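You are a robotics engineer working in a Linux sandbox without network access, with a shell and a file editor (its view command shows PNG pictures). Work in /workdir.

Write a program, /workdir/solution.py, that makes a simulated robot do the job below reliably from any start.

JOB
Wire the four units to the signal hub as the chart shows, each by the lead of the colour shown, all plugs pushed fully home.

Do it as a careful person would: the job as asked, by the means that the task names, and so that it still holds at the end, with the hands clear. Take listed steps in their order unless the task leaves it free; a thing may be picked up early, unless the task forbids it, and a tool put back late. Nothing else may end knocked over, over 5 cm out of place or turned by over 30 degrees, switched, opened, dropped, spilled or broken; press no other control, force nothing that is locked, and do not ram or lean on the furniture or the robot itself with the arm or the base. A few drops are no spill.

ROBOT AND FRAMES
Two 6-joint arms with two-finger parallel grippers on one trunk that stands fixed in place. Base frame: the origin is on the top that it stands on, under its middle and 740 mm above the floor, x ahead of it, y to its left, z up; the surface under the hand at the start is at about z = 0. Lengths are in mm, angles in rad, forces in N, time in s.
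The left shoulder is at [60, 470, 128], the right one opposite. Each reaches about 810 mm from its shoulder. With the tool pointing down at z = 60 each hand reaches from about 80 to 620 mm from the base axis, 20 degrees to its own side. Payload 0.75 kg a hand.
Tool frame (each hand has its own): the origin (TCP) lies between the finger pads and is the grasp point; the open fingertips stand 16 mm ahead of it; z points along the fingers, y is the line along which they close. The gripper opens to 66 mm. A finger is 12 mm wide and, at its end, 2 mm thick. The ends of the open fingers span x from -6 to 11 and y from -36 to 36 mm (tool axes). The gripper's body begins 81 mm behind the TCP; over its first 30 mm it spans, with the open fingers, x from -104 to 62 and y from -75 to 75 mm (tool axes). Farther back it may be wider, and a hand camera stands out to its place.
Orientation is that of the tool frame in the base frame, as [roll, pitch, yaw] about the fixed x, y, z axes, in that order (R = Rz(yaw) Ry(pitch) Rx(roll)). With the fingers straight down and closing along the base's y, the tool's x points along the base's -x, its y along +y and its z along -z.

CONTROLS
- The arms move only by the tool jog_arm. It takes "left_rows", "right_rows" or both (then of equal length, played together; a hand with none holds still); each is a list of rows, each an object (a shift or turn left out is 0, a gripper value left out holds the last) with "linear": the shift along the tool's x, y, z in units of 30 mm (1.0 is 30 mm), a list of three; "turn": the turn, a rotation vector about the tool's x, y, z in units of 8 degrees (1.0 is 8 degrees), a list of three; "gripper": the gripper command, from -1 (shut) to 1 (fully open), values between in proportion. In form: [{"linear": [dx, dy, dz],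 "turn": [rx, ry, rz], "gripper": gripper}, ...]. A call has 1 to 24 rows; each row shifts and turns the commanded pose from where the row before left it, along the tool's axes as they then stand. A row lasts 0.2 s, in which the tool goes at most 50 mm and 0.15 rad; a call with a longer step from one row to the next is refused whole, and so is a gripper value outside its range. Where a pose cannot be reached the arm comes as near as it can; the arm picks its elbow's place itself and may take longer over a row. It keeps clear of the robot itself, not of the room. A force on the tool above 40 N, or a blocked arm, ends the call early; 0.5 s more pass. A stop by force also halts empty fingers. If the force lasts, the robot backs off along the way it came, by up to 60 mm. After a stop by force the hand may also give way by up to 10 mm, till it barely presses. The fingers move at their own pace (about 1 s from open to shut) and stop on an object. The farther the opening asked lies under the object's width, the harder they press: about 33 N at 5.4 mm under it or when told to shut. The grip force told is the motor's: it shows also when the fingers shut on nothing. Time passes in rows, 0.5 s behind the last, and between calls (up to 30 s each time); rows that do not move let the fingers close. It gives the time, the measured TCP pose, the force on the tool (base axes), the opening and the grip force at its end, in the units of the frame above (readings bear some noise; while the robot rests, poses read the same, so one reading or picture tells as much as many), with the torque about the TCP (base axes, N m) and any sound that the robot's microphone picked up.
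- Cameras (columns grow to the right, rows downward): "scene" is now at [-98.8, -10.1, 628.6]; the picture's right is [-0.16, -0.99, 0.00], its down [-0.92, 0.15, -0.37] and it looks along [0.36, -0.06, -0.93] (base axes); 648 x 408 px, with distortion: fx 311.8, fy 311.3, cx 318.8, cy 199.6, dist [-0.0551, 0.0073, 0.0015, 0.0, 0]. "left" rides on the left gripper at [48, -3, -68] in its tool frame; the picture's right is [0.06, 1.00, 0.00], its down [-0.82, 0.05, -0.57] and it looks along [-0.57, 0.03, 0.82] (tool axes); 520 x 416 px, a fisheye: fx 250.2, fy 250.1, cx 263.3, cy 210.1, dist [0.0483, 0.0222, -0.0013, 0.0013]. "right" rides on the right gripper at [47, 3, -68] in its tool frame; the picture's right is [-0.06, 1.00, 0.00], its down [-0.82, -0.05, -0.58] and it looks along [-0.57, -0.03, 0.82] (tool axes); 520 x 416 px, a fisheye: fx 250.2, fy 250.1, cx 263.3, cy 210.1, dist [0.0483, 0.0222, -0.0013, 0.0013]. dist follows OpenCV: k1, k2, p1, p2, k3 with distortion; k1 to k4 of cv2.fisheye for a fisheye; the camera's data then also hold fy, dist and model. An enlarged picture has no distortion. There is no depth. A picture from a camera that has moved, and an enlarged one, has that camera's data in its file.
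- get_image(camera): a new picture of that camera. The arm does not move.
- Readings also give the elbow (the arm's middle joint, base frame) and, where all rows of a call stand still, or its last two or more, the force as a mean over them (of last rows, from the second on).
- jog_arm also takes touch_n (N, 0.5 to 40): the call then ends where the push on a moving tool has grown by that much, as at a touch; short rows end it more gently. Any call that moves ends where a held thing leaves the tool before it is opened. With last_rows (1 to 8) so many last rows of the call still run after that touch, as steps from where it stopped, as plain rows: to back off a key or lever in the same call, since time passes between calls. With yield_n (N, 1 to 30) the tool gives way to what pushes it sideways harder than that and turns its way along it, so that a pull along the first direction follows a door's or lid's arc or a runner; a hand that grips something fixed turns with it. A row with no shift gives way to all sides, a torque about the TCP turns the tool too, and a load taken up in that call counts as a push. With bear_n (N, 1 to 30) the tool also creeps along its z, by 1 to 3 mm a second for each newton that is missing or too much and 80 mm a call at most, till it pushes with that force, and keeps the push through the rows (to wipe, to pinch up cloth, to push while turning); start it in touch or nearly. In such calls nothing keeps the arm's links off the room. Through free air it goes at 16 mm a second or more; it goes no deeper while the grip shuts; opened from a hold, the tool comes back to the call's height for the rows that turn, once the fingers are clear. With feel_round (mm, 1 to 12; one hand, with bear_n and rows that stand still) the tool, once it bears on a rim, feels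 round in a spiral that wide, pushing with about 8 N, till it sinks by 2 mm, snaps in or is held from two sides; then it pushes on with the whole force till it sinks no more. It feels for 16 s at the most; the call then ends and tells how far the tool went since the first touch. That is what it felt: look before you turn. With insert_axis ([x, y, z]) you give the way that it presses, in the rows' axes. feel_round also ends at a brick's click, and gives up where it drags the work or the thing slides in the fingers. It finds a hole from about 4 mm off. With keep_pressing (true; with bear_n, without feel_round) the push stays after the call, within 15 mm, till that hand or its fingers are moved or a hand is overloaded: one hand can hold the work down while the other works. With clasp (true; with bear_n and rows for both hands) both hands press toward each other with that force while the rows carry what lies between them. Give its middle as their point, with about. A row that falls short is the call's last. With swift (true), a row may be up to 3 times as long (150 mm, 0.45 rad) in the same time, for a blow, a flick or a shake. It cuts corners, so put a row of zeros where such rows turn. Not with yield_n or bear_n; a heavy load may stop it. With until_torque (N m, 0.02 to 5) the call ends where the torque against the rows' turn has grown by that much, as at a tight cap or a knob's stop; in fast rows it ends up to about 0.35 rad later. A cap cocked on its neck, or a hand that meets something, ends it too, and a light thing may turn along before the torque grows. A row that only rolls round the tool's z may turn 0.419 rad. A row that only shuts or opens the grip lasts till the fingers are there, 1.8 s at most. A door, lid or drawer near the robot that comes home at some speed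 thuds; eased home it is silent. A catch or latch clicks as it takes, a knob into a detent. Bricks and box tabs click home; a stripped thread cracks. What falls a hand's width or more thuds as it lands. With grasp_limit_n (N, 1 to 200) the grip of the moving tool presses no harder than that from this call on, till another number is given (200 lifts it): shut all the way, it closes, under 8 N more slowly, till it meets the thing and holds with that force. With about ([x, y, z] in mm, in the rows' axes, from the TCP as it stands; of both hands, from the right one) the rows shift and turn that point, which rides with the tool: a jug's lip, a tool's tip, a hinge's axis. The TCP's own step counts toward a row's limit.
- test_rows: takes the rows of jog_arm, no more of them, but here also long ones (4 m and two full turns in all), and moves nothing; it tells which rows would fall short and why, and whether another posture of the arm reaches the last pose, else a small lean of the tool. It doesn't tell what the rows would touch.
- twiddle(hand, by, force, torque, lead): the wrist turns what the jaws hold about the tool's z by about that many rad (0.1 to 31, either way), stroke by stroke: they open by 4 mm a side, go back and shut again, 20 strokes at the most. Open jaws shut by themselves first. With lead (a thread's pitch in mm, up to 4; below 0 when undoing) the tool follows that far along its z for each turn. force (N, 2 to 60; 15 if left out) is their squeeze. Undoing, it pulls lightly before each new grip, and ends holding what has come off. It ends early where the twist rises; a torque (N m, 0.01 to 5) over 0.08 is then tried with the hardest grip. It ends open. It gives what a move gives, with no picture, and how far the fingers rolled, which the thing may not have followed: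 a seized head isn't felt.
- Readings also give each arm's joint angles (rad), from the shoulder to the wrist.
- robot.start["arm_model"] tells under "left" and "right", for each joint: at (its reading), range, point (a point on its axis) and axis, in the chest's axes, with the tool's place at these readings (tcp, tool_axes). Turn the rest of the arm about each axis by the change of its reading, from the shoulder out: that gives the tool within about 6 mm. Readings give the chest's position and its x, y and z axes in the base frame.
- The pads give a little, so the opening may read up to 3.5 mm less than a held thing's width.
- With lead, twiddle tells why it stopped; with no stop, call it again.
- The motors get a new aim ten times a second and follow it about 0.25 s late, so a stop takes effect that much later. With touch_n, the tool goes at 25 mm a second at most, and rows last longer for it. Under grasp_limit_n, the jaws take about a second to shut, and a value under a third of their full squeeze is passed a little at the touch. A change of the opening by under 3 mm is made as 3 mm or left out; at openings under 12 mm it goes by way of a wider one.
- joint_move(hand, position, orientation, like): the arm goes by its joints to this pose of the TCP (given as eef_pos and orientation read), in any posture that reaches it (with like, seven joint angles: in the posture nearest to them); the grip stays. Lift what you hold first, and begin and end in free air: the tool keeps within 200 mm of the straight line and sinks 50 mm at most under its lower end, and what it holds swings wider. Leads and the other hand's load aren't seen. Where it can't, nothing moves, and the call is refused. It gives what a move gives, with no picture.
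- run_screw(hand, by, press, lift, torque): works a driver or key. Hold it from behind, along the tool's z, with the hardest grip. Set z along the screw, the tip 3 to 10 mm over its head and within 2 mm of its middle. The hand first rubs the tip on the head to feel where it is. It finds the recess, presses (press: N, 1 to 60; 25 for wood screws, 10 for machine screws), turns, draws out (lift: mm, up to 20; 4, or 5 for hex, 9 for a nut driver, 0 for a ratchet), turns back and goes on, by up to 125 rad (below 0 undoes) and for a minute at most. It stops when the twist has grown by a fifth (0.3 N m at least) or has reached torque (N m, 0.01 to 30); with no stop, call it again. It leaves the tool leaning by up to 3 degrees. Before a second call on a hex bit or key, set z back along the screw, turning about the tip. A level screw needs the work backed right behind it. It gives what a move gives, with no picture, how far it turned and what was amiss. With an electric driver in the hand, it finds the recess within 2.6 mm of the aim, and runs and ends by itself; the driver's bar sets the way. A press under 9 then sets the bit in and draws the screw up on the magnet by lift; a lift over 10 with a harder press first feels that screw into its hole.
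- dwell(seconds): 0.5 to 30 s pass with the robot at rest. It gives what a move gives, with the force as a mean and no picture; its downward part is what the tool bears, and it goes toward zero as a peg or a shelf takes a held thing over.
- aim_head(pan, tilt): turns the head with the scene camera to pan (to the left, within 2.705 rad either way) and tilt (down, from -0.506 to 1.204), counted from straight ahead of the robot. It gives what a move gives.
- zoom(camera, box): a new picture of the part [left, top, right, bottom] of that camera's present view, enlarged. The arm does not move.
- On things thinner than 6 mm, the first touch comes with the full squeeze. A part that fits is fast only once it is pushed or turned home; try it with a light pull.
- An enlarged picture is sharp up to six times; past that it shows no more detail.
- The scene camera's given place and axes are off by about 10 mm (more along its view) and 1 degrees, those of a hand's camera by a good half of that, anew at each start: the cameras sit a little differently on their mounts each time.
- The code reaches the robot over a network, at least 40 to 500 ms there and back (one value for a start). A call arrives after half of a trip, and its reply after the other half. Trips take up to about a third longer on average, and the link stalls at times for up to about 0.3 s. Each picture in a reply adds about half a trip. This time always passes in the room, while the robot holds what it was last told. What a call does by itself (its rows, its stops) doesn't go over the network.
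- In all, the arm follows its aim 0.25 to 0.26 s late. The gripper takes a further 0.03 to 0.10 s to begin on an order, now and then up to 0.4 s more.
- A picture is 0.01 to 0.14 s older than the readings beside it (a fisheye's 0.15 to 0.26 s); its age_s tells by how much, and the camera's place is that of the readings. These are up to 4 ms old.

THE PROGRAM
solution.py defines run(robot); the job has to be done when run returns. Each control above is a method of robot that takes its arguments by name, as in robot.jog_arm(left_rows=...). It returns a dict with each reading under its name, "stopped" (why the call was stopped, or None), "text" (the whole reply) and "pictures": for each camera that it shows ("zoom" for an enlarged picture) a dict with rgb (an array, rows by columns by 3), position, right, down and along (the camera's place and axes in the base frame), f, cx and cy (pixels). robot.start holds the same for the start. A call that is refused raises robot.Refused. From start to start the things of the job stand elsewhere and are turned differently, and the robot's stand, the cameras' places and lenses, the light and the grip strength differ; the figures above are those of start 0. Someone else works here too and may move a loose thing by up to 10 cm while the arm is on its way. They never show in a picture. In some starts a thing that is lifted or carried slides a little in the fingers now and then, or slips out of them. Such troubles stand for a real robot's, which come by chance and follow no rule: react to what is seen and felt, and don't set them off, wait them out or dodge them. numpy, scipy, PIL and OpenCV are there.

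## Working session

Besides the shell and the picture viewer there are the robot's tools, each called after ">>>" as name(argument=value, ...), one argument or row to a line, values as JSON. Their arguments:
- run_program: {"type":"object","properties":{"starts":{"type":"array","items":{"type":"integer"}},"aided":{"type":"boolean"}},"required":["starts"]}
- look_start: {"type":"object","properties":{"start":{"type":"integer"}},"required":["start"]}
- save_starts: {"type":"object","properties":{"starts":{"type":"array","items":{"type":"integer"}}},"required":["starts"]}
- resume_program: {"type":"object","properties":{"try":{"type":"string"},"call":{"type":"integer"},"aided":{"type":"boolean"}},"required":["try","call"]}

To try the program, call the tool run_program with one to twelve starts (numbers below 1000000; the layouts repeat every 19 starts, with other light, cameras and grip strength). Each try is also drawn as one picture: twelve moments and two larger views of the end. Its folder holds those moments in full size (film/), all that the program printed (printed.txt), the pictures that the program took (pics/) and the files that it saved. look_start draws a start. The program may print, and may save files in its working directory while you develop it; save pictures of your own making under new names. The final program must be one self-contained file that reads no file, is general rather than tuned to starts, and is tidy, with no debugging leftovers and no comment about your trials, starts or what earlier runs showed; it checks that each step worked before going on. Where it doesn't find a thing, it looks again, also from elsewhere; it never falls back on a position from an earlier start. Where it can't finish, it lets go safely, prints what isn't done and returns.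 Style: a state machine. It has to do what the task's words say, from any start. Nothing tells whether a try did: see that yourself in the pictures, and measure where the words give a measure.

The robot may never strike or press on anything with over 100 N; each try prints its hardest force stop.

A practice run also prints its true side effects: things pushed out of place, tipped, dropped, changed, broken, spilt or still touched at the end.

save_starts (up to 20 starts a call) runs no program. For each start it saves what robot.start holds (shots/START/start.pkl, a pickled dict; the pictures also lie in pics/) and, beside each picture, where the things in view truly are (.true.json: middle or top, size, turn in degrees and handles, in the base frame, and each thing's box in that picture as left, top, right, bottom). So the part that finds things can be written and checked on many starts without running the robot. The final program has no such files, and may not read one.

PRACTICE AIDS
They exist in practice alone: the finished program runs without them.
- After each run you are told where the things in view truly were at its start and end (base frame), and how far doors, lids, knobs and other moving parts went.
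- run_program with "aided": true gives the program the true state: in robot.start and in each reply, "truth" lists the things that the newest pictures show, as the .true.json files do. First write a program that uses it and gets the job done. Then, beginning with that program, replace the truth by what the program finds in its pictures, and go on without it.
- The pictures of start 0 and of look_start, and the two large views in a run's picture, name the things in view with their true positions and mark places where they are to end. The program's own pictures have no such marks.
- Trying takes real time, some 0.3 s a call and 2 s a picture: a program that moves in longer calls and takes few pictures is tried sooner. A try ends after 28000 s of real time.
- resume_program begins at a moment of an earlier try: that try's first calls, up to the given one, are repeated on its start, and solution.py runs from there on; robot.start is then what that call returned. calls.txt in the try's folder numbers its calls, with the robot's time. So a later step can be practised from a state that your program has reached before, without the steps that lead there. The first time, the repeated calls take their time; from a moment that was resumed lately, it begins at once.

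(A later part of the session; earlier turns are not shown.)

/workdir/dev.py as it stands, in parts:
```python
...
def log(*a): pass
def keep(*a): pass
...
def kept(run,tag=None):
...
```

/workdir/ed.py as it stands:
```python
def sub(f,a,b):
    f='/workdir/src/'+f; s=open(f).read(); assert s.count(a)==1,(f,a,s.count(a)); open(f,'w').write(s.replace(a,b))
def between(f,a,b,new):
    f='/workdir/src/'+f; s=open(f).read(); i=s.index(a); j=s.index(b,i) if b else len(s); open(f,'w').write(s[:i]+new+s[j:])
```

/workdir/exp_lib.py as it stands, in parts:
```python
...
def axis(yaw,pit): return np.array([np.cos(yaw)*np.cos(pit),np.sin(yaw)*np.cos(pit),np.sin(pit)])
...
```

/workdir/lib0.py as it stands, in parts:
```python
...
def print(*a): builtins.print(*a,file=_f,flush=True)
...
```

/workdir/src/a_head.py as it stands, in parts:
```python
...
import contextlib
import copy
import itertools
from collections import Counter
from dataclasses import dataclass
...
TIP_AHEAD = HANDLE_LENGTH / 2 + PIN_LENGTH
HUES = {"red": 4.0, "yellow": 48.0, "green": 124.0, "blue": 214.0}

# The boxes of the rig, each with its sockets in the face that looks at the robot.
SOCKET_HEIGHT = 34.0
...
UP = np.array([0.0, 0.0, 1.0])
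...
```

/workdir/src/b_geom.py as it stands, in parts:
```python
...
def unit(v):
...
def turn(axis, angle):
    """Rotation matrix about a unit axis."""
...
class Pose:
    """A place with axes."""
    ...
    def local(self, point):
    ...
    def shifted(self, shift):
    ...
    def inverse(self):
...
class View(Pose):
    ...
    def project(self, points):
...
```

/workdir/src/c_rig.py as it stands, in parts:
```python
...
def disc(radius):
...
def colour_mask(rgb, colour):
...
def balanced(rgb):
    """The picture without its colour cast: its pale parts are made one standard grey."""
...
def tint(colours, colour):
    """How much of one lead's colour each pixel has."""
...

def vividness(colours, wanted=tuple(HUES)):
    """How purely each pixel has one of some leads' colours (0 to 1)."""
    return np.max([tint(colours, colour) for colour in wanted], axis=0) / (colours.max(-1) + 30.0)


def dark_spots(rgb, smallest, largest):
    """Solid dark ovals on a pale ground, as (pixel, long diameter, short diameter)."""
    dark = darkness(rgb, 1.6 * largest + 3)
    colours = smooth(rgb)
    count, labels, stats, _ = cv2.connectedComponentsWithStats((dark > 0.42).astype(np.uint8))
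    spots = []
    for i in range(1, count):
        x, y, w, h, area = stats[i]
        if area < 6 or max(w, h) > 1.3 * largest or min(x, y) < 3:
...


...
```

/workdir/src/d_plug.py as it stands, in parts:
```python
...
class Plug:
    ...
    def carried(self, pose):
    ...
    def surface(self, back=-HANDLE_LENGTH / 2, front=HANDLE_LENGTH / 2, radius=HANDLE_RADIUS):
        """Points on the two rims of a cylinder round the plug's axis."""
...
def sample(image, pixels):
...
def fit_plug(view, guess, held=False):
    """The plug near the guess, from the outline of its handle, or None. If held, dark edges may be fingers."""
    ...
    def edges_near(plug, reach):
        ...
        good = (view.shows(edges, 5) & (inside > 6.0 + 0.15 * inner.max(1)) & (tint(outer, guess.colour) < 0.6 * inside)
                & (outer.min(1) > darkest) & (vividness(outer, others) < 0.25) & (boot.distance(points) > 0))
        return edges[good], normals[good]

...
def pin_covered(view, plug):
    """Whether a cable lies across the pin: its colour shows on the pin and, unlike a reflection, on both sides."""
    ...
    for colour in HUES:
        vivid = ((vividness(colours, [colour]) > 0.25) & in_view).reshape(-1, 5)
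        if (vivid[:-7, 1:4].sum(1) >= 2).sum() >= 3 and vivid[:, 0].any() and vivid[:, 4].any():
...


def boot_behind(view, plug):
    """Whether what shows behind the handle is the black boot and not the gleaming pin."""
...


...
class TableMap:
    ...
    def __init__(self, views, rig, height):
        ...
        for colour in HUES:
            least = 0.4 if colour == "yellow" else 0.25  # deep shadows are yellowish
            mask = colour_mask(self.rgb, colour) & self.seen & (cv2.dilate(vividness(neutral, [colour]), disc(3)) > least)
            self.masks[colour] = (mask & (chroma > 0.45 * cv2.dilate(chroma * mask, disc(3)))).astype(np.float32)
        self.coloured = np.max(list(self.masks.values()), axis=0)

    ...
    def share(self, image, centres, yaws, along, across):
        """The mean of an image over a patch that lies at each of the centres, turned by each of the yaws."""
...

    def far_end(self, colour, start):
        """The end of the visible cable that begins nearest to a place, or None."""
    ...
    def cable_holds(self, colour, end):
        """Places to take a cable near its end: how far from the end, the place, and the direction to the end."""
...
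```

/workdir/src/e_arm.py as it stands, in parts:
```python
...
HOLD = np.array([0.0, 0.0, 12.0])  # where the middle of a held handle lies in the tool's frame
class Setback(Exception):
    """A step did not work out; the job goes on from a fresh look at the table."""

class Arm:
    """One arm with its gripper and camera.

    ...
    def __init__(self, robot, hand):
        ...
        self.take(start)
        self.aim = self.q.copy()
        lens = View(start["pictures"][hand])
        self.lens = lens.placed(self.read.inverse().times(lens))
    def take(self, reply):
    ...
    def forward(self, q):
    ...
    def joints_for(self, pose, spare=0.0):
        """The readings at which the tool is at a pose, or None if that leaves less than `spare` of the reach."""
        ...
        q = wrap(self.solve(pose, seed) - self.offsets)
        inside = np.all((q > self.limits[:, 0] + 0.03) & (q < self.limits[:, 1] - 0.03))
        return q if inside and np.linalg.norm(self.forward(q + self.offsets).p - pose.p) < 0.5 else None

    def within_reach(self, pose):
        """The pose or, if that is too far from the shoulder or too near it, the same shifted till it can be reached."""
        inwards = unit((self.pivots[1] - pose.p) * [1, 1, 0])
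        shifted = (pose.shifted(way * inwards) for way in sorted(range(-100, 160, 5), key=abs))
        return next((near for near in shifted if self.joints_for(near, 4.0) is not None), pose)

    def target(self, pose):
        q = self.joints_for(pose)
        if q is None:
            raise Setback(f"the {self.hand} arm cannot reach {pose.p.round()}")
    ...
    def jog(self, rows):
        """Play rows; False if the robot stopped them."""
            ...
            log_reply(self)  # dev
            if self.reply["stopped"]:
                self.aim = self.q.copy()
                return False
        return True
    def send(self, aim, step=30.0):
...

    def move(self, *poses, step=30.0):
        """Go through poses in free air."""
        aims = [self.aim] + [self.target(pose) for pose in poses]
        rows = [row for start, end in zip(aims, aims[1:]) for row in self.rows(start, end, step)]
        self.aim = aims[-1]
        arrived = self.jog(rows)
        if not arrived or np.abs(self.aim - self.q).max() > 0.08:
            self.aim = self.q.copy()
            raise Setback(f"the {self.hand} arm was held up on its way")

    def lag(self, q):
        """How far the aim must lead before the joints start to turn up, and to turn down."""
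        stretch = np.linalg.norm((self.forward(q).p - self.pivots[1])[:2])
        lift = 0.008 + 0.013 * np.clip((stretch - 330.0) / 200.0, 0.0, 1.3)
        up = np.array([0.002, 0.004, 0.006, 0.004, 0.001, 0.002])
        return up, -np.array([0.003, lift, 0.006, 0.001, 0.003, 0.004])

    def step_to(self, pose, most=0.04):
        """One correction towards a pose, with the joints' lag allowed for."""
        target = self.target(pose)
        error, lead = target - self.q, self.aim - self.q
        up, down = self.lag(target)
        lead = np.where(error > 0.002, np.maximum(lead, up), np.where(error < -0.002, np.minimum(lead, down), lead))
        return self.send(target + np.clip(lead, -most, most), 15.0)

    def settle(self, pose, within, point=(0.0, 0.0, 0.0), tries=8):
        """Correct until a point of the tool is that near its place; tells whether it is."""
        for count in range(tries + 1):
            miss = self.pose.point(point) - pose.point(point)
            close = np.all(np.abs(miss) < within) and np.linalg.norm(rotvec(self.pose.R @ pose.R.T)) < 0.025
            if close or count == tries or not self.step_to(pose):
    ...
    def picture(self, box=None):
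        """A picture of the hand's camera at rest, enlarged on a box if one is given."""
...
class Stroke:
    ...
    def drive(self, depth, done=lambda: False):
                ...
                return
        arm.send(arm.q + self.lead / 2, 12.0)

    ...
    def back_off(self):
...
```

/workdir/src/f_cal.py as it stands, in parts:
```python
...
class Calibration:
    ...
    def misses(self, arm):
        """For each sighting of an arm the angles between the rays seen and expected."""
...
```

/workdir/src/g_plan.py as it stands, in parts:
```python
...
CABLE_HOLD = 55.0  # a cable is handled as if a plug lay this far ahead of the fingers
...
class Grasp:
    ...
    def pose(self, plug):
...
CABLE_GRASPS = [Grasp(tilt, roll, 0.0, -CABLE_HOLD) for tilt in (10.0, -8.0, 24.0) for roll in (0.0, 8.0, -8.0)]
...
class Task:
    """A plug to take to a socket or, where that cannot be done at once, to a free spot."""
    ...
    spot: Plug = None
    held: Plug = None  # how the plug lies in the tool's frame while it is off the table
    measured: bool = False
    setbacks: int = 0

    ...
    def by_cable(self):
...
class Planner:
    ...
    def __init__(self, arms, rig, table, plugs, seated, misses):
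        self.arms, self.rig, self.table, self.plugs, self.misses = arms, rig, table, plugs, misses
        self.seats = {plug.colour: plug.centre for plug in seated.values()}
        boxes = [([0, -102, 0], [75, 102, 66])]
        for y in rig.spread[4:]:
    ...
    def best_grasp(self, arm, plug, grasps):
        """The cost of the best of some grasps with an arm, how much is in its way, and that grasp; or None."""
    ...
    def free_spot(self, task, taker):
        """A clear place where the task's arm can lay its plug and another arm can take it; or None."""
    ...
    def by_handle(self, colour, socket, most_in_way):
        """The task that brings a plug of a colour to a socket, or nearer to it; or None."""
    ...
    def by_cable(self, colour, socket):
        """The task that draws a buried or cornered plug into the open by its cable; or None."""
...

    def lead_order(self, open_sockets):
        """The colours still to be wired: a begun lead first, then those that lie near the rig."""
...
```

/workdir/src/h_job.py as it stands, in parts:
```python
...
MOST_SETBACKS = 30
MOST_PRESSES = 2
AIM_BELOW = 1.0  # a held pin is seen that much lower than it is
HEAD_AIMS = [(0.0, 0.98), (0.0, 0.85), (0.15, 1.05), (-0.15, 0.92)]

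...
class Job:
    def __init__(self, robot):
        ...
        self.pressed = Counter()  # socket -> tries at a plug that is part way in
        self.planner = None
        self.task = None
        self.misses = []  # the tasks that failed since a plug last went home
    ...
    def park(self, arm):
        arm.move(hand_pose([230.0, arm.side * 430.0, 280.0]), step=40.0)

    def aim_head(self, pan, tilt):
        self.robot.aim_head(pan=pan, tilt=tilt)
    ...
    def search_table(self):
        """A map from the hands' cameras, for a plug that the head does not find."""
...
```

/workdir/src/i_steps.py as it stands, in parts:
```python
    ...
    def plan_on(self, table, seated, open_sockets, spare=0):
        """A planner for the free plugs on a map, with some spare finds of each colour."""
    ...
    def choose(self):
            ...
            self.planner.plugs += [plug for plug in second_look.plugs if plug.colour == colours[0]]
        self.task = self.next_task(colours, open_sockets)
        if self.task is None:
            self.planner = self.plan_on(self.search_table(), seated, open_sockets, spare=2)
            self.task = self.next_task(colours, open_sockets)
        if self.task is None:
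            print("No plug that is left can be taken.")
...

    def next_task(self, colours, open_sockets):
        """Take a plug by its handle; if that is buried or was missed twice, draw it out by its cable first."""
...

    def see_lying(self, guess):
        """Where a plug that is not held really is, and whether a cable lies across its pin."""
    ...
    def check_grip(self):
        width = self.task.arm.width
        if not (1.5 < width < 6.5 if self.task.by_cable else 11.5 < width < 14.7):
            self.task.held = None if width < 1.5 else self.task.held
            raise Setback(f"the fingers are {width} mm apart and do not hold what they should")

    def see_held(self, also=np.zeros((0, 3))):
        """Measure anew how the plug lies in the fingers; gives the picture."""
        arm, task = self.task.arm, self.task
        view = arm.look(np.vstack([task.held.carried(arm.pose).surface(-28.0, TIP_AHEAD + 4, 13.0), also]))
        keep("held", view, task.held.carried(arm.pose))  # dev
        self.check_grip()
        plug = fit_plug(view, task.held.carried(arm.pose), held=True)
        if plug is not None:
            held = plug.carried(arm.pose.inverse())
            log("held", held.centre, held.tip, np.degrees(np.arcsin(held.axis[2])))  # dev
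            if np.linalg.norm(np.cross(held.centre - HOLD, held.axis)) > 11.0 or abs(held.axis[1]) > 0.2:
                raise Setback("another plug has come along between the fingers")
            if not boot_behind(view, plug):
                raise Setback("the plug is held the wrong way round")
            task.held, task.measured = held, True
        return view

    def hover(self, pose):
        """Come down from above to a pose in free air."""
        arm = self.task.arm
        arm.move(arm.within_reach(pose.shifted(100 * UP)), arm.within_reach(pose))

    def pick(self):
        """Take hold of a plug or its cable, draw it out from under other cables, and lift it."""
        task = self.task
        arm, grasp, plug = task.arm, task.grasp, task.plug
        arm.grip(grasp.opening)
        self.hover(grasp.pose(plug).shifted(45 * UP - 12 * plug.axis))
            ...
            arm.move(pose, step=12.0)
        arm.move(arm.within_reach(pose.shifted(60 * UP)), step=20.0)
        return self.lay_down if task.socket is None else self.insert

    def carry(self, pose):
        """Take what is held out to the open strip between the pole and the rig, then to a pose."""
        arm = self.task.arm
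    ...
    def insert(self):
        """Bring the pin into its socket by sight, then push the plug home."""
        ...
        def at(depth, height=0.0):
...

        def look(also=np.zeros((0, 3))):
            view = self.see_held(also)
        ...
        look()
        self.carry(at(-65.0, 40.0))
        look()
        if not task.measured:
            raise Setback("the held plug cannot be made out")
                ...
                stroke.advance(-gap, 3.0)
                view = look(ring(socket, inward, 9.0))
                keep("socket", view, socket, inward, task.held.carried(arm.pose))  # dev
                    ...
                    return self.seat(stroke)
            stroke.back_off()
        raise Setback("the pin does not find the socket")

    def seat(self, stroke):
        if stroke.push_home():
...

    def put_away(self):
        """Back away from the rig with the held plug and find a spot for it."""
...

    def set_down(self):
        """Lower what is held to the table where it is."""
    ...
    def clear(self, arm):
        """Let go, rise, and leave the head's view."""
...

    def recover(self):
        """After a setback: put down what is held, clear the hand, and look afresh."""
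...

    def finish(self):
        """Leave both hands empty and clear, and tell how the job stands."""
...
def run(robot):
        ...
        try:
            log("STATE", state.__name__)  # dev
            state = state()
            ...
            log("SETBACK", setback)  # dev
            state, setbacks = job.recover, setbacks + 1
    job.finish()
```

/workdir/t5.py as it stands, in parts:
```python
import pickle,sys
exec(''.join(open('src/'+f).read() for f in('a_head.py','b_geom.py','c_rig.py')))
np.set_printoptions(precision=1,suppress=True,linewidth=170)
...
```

```bash
cd /workdir && cat > tmp/e1.py <<'E'
import sys; sys.path.insert(0,'/workdir')
from ed import *
# ---- arm
sub('e_arm.py','''class Arm:
''','''class Snag(Setback):
    """Something, most likely another cable, has caught on the hand or on what it holds."""


class Arm:
''')
sub('e_arm.py','''        self.aim = self.q.copy()
        lens =''','''        self.aim = self.q + self.sag(self.q)
        lens =''')
sub('e_arm.py','''        inside = np.all((q > self.limits[:, 0] + 0.03) & (q < self.limits[:, 1] - 0.03))
''','''        margin = 0.03 + min(0.025 * spare, 0.15)
        inside = np.all((q > self.limits[:, 0] + margin) & (q < self.limits[:, 1] - margin))
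''')
between('e_arm.py','    def within_reach','    def target','''    def within_reach(self, pose):
        """The pose or, if the arm cannot take it with ease, the nearest one to it that is shifted or turned."""
        inwards = unit((self.pivots[1] - pose.p) * [1, 1, 0])
        changes = sorted(itertools.product(range(-100, 160, 5), (0.0, 0.15, -0.15, 0.4, -0.4)),
                         key=lambda change: abs(change[0]) + 100 * abs(change[1]))
        others = (Pose(pose.p + way * inwards, turn(UP, angle) @ pose.R) for way, angle in changes)
        return next((other for other in others if self.joints_for(other, 4.0) is not None), pose)

''')
sub('e_arm.py','''            if self.reply["stopped"]:
                self.aim = self.q.copy()
''','''            if self.reply["stopped"]:
                self.aim = self.q + self.sag(self.q)
''')
between('e_arm.py','    def move','    def step_to','''    def move(self, *poses, step=30.0):
        """Go through poses in free air."""
        aims = [self.aim] + [q + self.sag(q) for q in map(self.target, poses)]
        rows = [row for start, end in zip(aims, aims[1:]) for row in self.rows(start, end, step)]
        self.aim = aims[-1]
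        if not self.jog(rows) or np.abs(self.aim - self.q).max() > 0.09:
            self.send(self.q + self.sag(self.q))
            raise Snag(f"the {self.hand} arm was held up on its way")

    def anchor(self):
        """Rows only shift the aim and a stop resets it, so give it afresh as a whole pose. For free air only."""
        aim = self.forward(self.aim)
        self.take(self.robot.joint_move(hand=self.hand, position=aim.p.tolist(),
                                        orientation=Rotation.from_matrix(aim.R).as_euler("xyz").tolist(),
                                        like=np.insert(self.aim, 2, 0.0).tolist()))

    def stretch(self, q):
        return np.linalg.norm((self.forward(q).p - self.pivots[1])[:2])

    def sag(self, q):
        """How far the aim must lead to bear the arm's weight."""
        stretch = self.stretch(q)
        return -1e-3 * np.array([1.0, 0.048 * stretch - 6.2, 0.012 * stretch + 4.5, 2.0, 0.5, 1.0])

    def lag(self, q):
        """How far the aim must lead before the joints start to turn up, and to turn down."""
        friction = 1e-3 * np.array([2.5, 0.025 * self.stretch(q), 5.0, 2.5, 3.0, 2.0])
        return self.sag(q) + friction, self.sag(q) - friction

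''')
sub('e_arm.py','arm.send(arm.q + self.lead / 2, 12.0)','arm.send(arm.q + (self.lead + arm.sag(arm.q)) / 2, 12.0)')
sub('e_arm.py','most=0.04','most=0.05')
sub('h_job.py','''step=40.0)
''','''step=40.0)
        arm.anchor()
''')
# ---- seeing
between('c_rig.py','def vividness','def dark_spots','''def vividness(colours, wanted):
    """How purely each pixel has one of some leads' colours (0 to 1). Yellow counts less, as shadows are yellowish."""
    tints = [tint(colours, colour) * (0.65 if colour == "yellow" else 1.0) for colour in wanted]
    return np.max(tints, axis=0) / (colours.max(-1) + 30.0)


''')
sub('d_plug.py','''            least = 0.4 if colour == "yellow" else 0.25  # deep shadows are yellowish
            mask = colour_mask(self.rgb, colour) & self.seen & (cv2.dilate(vividness(neutral, [colour]), disc(3)) > least)
''','''            vivid = cv2.dilate(vividness(neutral, [colour]), disc(3)) > VIVID
            mask = colour_mask(self.rgb, colour) & self.seen & vivid
''')
sub('d_plug.py','(vividness(outer, others) < 0.25)','(vividness(outer, others) < VIVID)')
sub('d_plug.py','(vividness(colours, [colour]) > 0.25)','(vividness(colours, [colour]) > VIVID)')
sub('a_head.py','''"blue": 214.0}
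''','''"blue": 214.0}
VIVID = 0.25
''')
sub('d_plug.py','''def boot_behind''','''def handle_covered(view, plug):
    """Whether another lead's cable lies over the handle."""
    across = unit(np.cross(plug.axis, plug.centre - view.p))
    pixels = view.project([plug.centre + along * plug.axis + aside * across
                           for along in np.linspace(-12.0, 12.0, 25) for aside in np.linspace(-5.0, 5.0, 11)])
    others = [colour for colour in HUES if colour != plug.colour]
    return np.mean(vividness(sample(balanced(view.rgb), pixels), others) > VIVID) > 0.1


def boot_behind''')
sub('d_plug.py','''    def far_end''','''    def middle(self, colour):
        """The mean place of what shows of a lead."""
        return self.corner + [*np.argwhere(self.masks[colour] > 0).mean(0), 0]

    def far_end''')
# ---- planning
sub('g_plan.py','''    held: Plug = None  # how the plug lies in the tool's frame while it is off the table
''','''    held: Plug = None  # how the plug lies in the tool's frame while it is off the table
    lifted: Pose = None  # where the hand was once it had lifted the plug
''')
sub('g_plan.py','''    def lead_order''','''    def off_socket(self, strip, socket):
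        """The task that draws a cable away that hangs across a socket; or None."""
        mouth, inward = self.rig.sockets[socket], self.rig.inward
        options = []
        for colour, mask in strip.masks.items():
            if strip.share(mask, [mouth], np.array([self.rig.yaw]), np.arange(-18, 15), np.arange(-12, 13)) < 0.03:
                continue
            for (way, place, along), arm in itertools.product(self.table.cable_holds(colour, mouth), self.arms):
                towards = along * np.sign(along @ inward)
                plug = Plug(colour, place + CABLE_HOLD * towards + UP, towards)
                option = self.best_grasp(arm, plug, CABLE_GRASPS)
                if option is not None and all(np.linalg.norm(place - seat.centre) > 90 for seat in self.seated):
                    task = Task(arm, plug, option[2], spot=plug.carried(Pose(-80 * inward)))
                    options.append((option[0] + 2 * option[1] + way / 40 - 2 * towards @ inward, task))
        return min(options, key=lambda option: option[0])[1] if options else None

    def next_socket(self, colour, sockets):
        """A lead that lies on its unit's side is plugged in there first; else at the hub, so that less is dragged."""
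        same_side = self.rig.local(self.table.middle(colour))[1] * self.rig.spread[sockets[0]] > 0
        return sockets[0 if same_side else -1]

    def lead_order''')
sub('g_plan.py','''        self.seats = {plug.colour: plug.centre for plug in seated.values()}
''','''        self.seated = list(seated.values())
        self.seats = {plug.colour: plug.centre for plug in self.seated}
''')
sub('d_plug.py','''        return self.corner + [*np.argwhere(self.masks[colour] > 0).mean(0), 0]
''','''        pixels = np.argwhere(self.masks[colour] > 0)
        return self.corner + [*(pixels.mean(0) if len(pixels) else np.array(self.SHAPE) / 2), 0]
''')
# ---- steps
sub('h_job.py','''        self.planner = None
''','''        self.swept = Counter()  # socket -> tries at drawing a cable away from it
        self.planner = None
''')
sub('h_job.py','MOST_PRESSES = 2\n','MOST_PRESSES = 2\nMOST_SWEEPS = 4\n')
sub('i_steps.py','''        self.task = self.next_task(colours, open_sockets)
        if self.task is None:
            self.planner = self.plan_on(self.search_table(), seated, open_sockets, spare=2)
            self.task = self.next_task(colours, open_sockets)
''','''        self.task = self.next_task(colours, open_sockets, strip)
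        if self.task is None:
            self.planner = self.plan_on(self.search_table(), seated, open_sockets, spare=2)
            self.task = self.next_task(colours, open_sockets, strip)
''')
between('i_steps.py','    def next_task','    def see_lying','''    def next_task(self, colours, open_sockets, strip):
        """Clear the socket. Take a plug by its handle; if that is buried or was missed twice, by its cable first."""
        for colour in colours:
            socket = self.planner.next_socket(colour, open_sockets[colour])
            task = self.planner.off_socket(strip, socket) if self.swept[socket] < MOST_SWEEPS else None
            self.swept[socket] += task is not None
            log("SWEEP", socket, task is not None)  # dev
            if task is None and self.fumbles[colour] < 2:
                task = self.planner.by_handle(colour, socket, 4.0)
            task = task or self.planner.by_cable(colour, socket) or self.planner.by_handle(colour, socket, np.inf)
            if task is not None:
                return task
        return None

''')
sub('i_steps.py','''        if not (1.5 < width < 6.5 if self.task.by_cable else 11.5 < width < 14.7):
            self.task.held = None if width < 1.5 else self.task.held
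''','''        if not (EMPTY_GRIP < width < 6.5 if self.task.by_cable else 11.5 < width < 14.7):
''')
sub('h_job.py','AIM_BELOW =','EMPTY_GRIP = 0.7\nAIM_BELOW =')
between('i_steps.py','    def see_held','    def hover','''    def see_held(self, also=np.zeros((0, 3))):
        """Measure anew how the plug lies in the fingers; gives the picture."""
        arm, task = self.task.arm, self.task
        view = arm.look(np.vstack([task.held.carried(arm.pose).surface(-28.0, TIP_AHEAD + 4, 13.0), also]))
        keep("held", view, task.held.carried(arm.pose))  # dev
        self.check_grip()
        plug = fit_plug(view, task.held.carried(arm.pose), held=True)
        task.measured = plug is not None
        if task.measured:
            held = plug.carried(arm.pose.inverse())
            log("held", held.centre, held.tip, np.degrees(np.arcsin(held.axis[2])))  # dev
            if np.linalg.norm(np.cross(held.centre - HOLD, held.axis)) > 11.0 or abs(held.axis[1]) > 0.2:
                raise Setback("another plug has come along between the fingers")
            if not boot_behind(view, plug):
                raise Setback("the plug is held the wrong way round")
            task.held = held
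        return view

    def see_free(self, also=np.zeros((0, 3))):
        """The same, and make sure that no cable has come along."""
        view = self.see_held(also)
        plug = self.task.held.carried(self.task.arm.pose)
        if handle_covered(view, plug) or pin_covered(view, plug):
            raise Snag("a cable rides on the plug")
        return view

''')
sub('i_steps.py','''        arm.move(arm.within_reach(pose.shifted(60 * UP)), step=20.0)
        return''','''        arm.move(arm.within_reach(pose.shifted(60 * UP)), step=20.0)
        task.lifted = arm.pose
        if not task.by_cable:
            self.see_free()
        return''')
between('i_steps.py','        def look(also','        if not task.measured','''        self.carry(at(-65.0, 40.0))
        self.see_free()
''')
sub('i_steps.py','view = look(ring','view = self.see_free(ring')
sub('i_steps.py','''            stroke.back_off()
''','''            stroke.back_off()
            if not task.measured:
                break
''')
between('i_steps.py','    def put_away','    def set_down','''    def back_away(self):
        """Take the held plug away from the rig and off the table."""
        arm = self.task.arm
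        back = min(-70.0 - self.rig.local(self.task.held.carried(arm.pose).tip)[0], 0.0) * self.rig.inward
        rise = max(70.0 - arm.pose.p[2], 0.0) * UP
        arm.move(arm.within_reach(arm.pose.shifted(back + 0.2 * rise)),
                 arm.within_reach(arm.pose.shifted(back + rise)), step=15.0)

    def put_away(self):
        """Find a spot for the held plug."""
        self.back_away()
        self.task.spot = self.planner.free_spot(self.task, self.task.arm)
        return self.set_down if self.task.spot is None else self.lay_down

    def put_back(self):
        """Return to where the plug was lifted, so that a cable that has caught on it goes slack."""
        if np.linalg.norm(self.task.arm.pose.p - self.task.lifted.p) > 20.0:
            self.back_away()
            self.task.arm.move(self.task.arm.within_reach(self.task.lifted), step=15.0)
        return self.set_down

''')
between('i_steps.py','    def recover','    def finish','''    def recover(self, snagged):
        """After a setback: put down what is held, clear the hand, and look afresh."""
        task = self.task
        if task is None:
            for arm in self.arms:
                self.clear(arm)
            return self.survey if self.planner is None else self.choose
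        task.setbacks += 1
        if task.setbacks == 1:
            self.misses.append(task)
            self.fumbles[task.plug.colour] = 1 if task.by_cable else self.fumbles[task.plug.colour] + 1 + snagged
        if task.held is None or task.arm.width < EMPTY_GRIP or task.socket in self.entered or task.setbacks > 2:
            return self.withdraw
        if task.setbacks == 1 and snagged and task.lifted is not None:
            return self.put_back
        return self.put_away if task.setbacks == 1 and task.spot is None and not snagged else self.set_down

''')
sub('i_steps.py','''            state, setbacks = job.recover, setbacks + 1
''','''            state = functools.partial(job.recover, isinstance(setback, Snag))
            setbacks += 1
''')
sub('i_steps.py','log("STATE", state.__name__)','log("STATE", getattr(state, "__name__", "recover"))')
sub('a_head.py','import copy\n','import copy\nimport functools\n')
E
python3 tmp/e1.py && python3 build.py dev && cat summ.py && python3 - <<'E'
exec(open('/workdir/dev.py').read())
for run,c in (('027_start24',1021),('027_start24',1030)):
    e=[e for e in kept(run,'lying') if e[1]==c][0]; print(fit_plug(e[2],e[3]))
import glob
n=0
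for r in sorted(glob.glob('runs/027*')):
    for e in kept(r[5:],'held'):
        p=fit_plug(e[2],e[3],True) if False else e[3]
        n+=1
        if handle_covered(e[2],p): print(r,e[1],'handle')
        if 'start33' not in r and pin_covered(e[2],p): print(r,e[1],'pin')
print(n)
E
```

```text
1877 lines
# python3 summ.py runprefix -> one short account per start
import sys,glob,re
for d in sorted(glob.glob(f'/workdir/runs/{sys.argv[1]}_start*'),key=lambda d:int(d.split('start')[1])):
    out=[]; top=0; miss=0
    for l in open(d+'/out.txt'):
        m=re.match(r'\[(\d+)\] (.*)',l)
        if not m: 
            if 'Error' in l: out.append('CRASH '+l.strip())
            continue
        c,t=m.groups()
        if t.startswith('TASK'):
            g=re.search(r"TASK (\w)\w+ Plug\(colour='(\w+)'.*Grasp\(tilt=(.*?), roll=(.*?), skew=(.*?), ahead=(.*?)\) (\w+)",t)
            v=[float(x) for x in g.groups()[2:6]]; out.append(f"| {g[1].upper()}{g[2][:3]}>{g[7][0]}"+('' if v==[22,0,0,0] else '(%d,%d,%d,%d)'%tuple(v))); top=0; miss=0
        elif t.startswith('step'): top=max(top,float(re.search(r'F([\d.]+)',t)[1]))
        elif t.startswith('BIAS'): out.append('e%d'%top); top=0
        elif t.startswith('socket moved'):
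            miss+=1
            if miss>2 and miss%2: out.append('retry')
        elif 'REPLY' in t:
            if 'snap' in t and 'REPLY None' in t: out.append('snap')
            else: out.append(f'<{c}:'+('40N' if 'passed its limit' in t else t.strip()[6:70])+'>')
        elif t.startswith('SETBACK'): out.append(f'<<{c}:{t[12:42]}>>')
        elif t.startswith('STATE press'): out.append('| PRESS'); top=0
        elif t.startswith('STATE withdraw') and top: out.append('%d'%top); top=0
    last=open(d+'/printed.txt').read().strip().split('\n')[-1] if glob.glob(d+'/printed.txt') else ''
    print(d.split('_')[-1],last[:100],'\n   ',' '.join(out)[:900])
Plug(colour='red', centre=array([72.5, 69.6,  6.3]), axis=array([ 0.1, -1. , -0. ]))
Plug(colour='red', centre=array([72.8, 69.5,  5.9]), axis=array([ 0.1, -1. , -0. ]))
runs/027_start24 435 handle
runs/027_start24 470 pin
runs/027_start24 655 pin
runs/027_start24 1101 pin
runs/027_start31 334 handle
runs/027_start31 337 handle
runs/027_start31 344 handle
runs/027_start31 348 handle
runs/027_start31 359 handle
runs/027_start31 1035 pin
runs/027_start31 1109 pin
runs/027_start31 1244 pin
runs/027_start35 235 pin
runs/027_start37 342 pin
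538
```

```bash
cd /workdir && python3 - <<'E'
exec(open('/workdir/dev.py').read())
ims=[]
for r,cs in (('027_start24',(655,1101)),('027_start31',(334,348,1035,1109)),('027_start35',(235,)),('027_start37',(342,))):
    for e in kept(r,'held'):
        if e[1] in cs:
            p=fit_plug(e[2],e[3],True); print(r,e[1],p is not None, p and (handle_covered(e[2],p),pin_covered(e[2],p)))
            ims.append(cv2.resize(np.clip(e[2].rgb*1.6,0,255).astype(np.uint8),(300,300),interpolation=cv2.INTER_AREA))
cv2.imwrite('tmp/m.png',np.vstack([np.hstack(ims[:4]),np.hstack(ims[4:])])[...,::-1])
E
```

```text
027_start24 655 True (np.False_, False)
027_start24 1101 True (np.False_, False)
027_start31 334 True (np.True_, False)
027_start31 348 True (np.True_, False)
027_start31 1035 True (np.False_, False)
027_start31 1109 True (np.False_, False)
027_start35 235 True (np.False_, False)
027_start37 342 True (np.False_, False)
```

View /workdir/tmp/m.png

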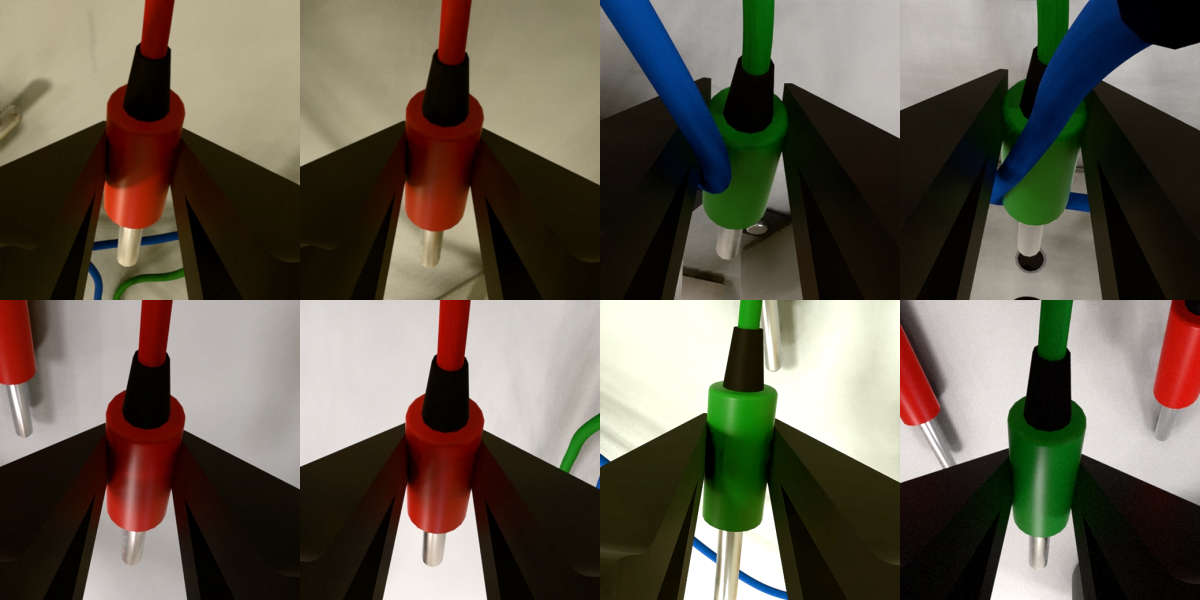

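```bash
cd /workdir && python3 - <<'E'
from ed import *
sub('i_steps.py','or pin_covered(view, plug):\n            raise Snag','or (self.task.measured and pin_covered(view, plug)):\n            raise Snag')
s=open('summ.py').read()
s=s.replace("        elif t.startswith('step')","        elif t.startswith('SWEEP') and 'True' in t: out.append('| SWEEP'+t[6])\n        elif t.startswith('step')").replace("t[12:42]","t[8:42].replace('the ','')")
open('summ.py','w').write(s)
E
python3 build.py dev
```

```text
1877 lines
```

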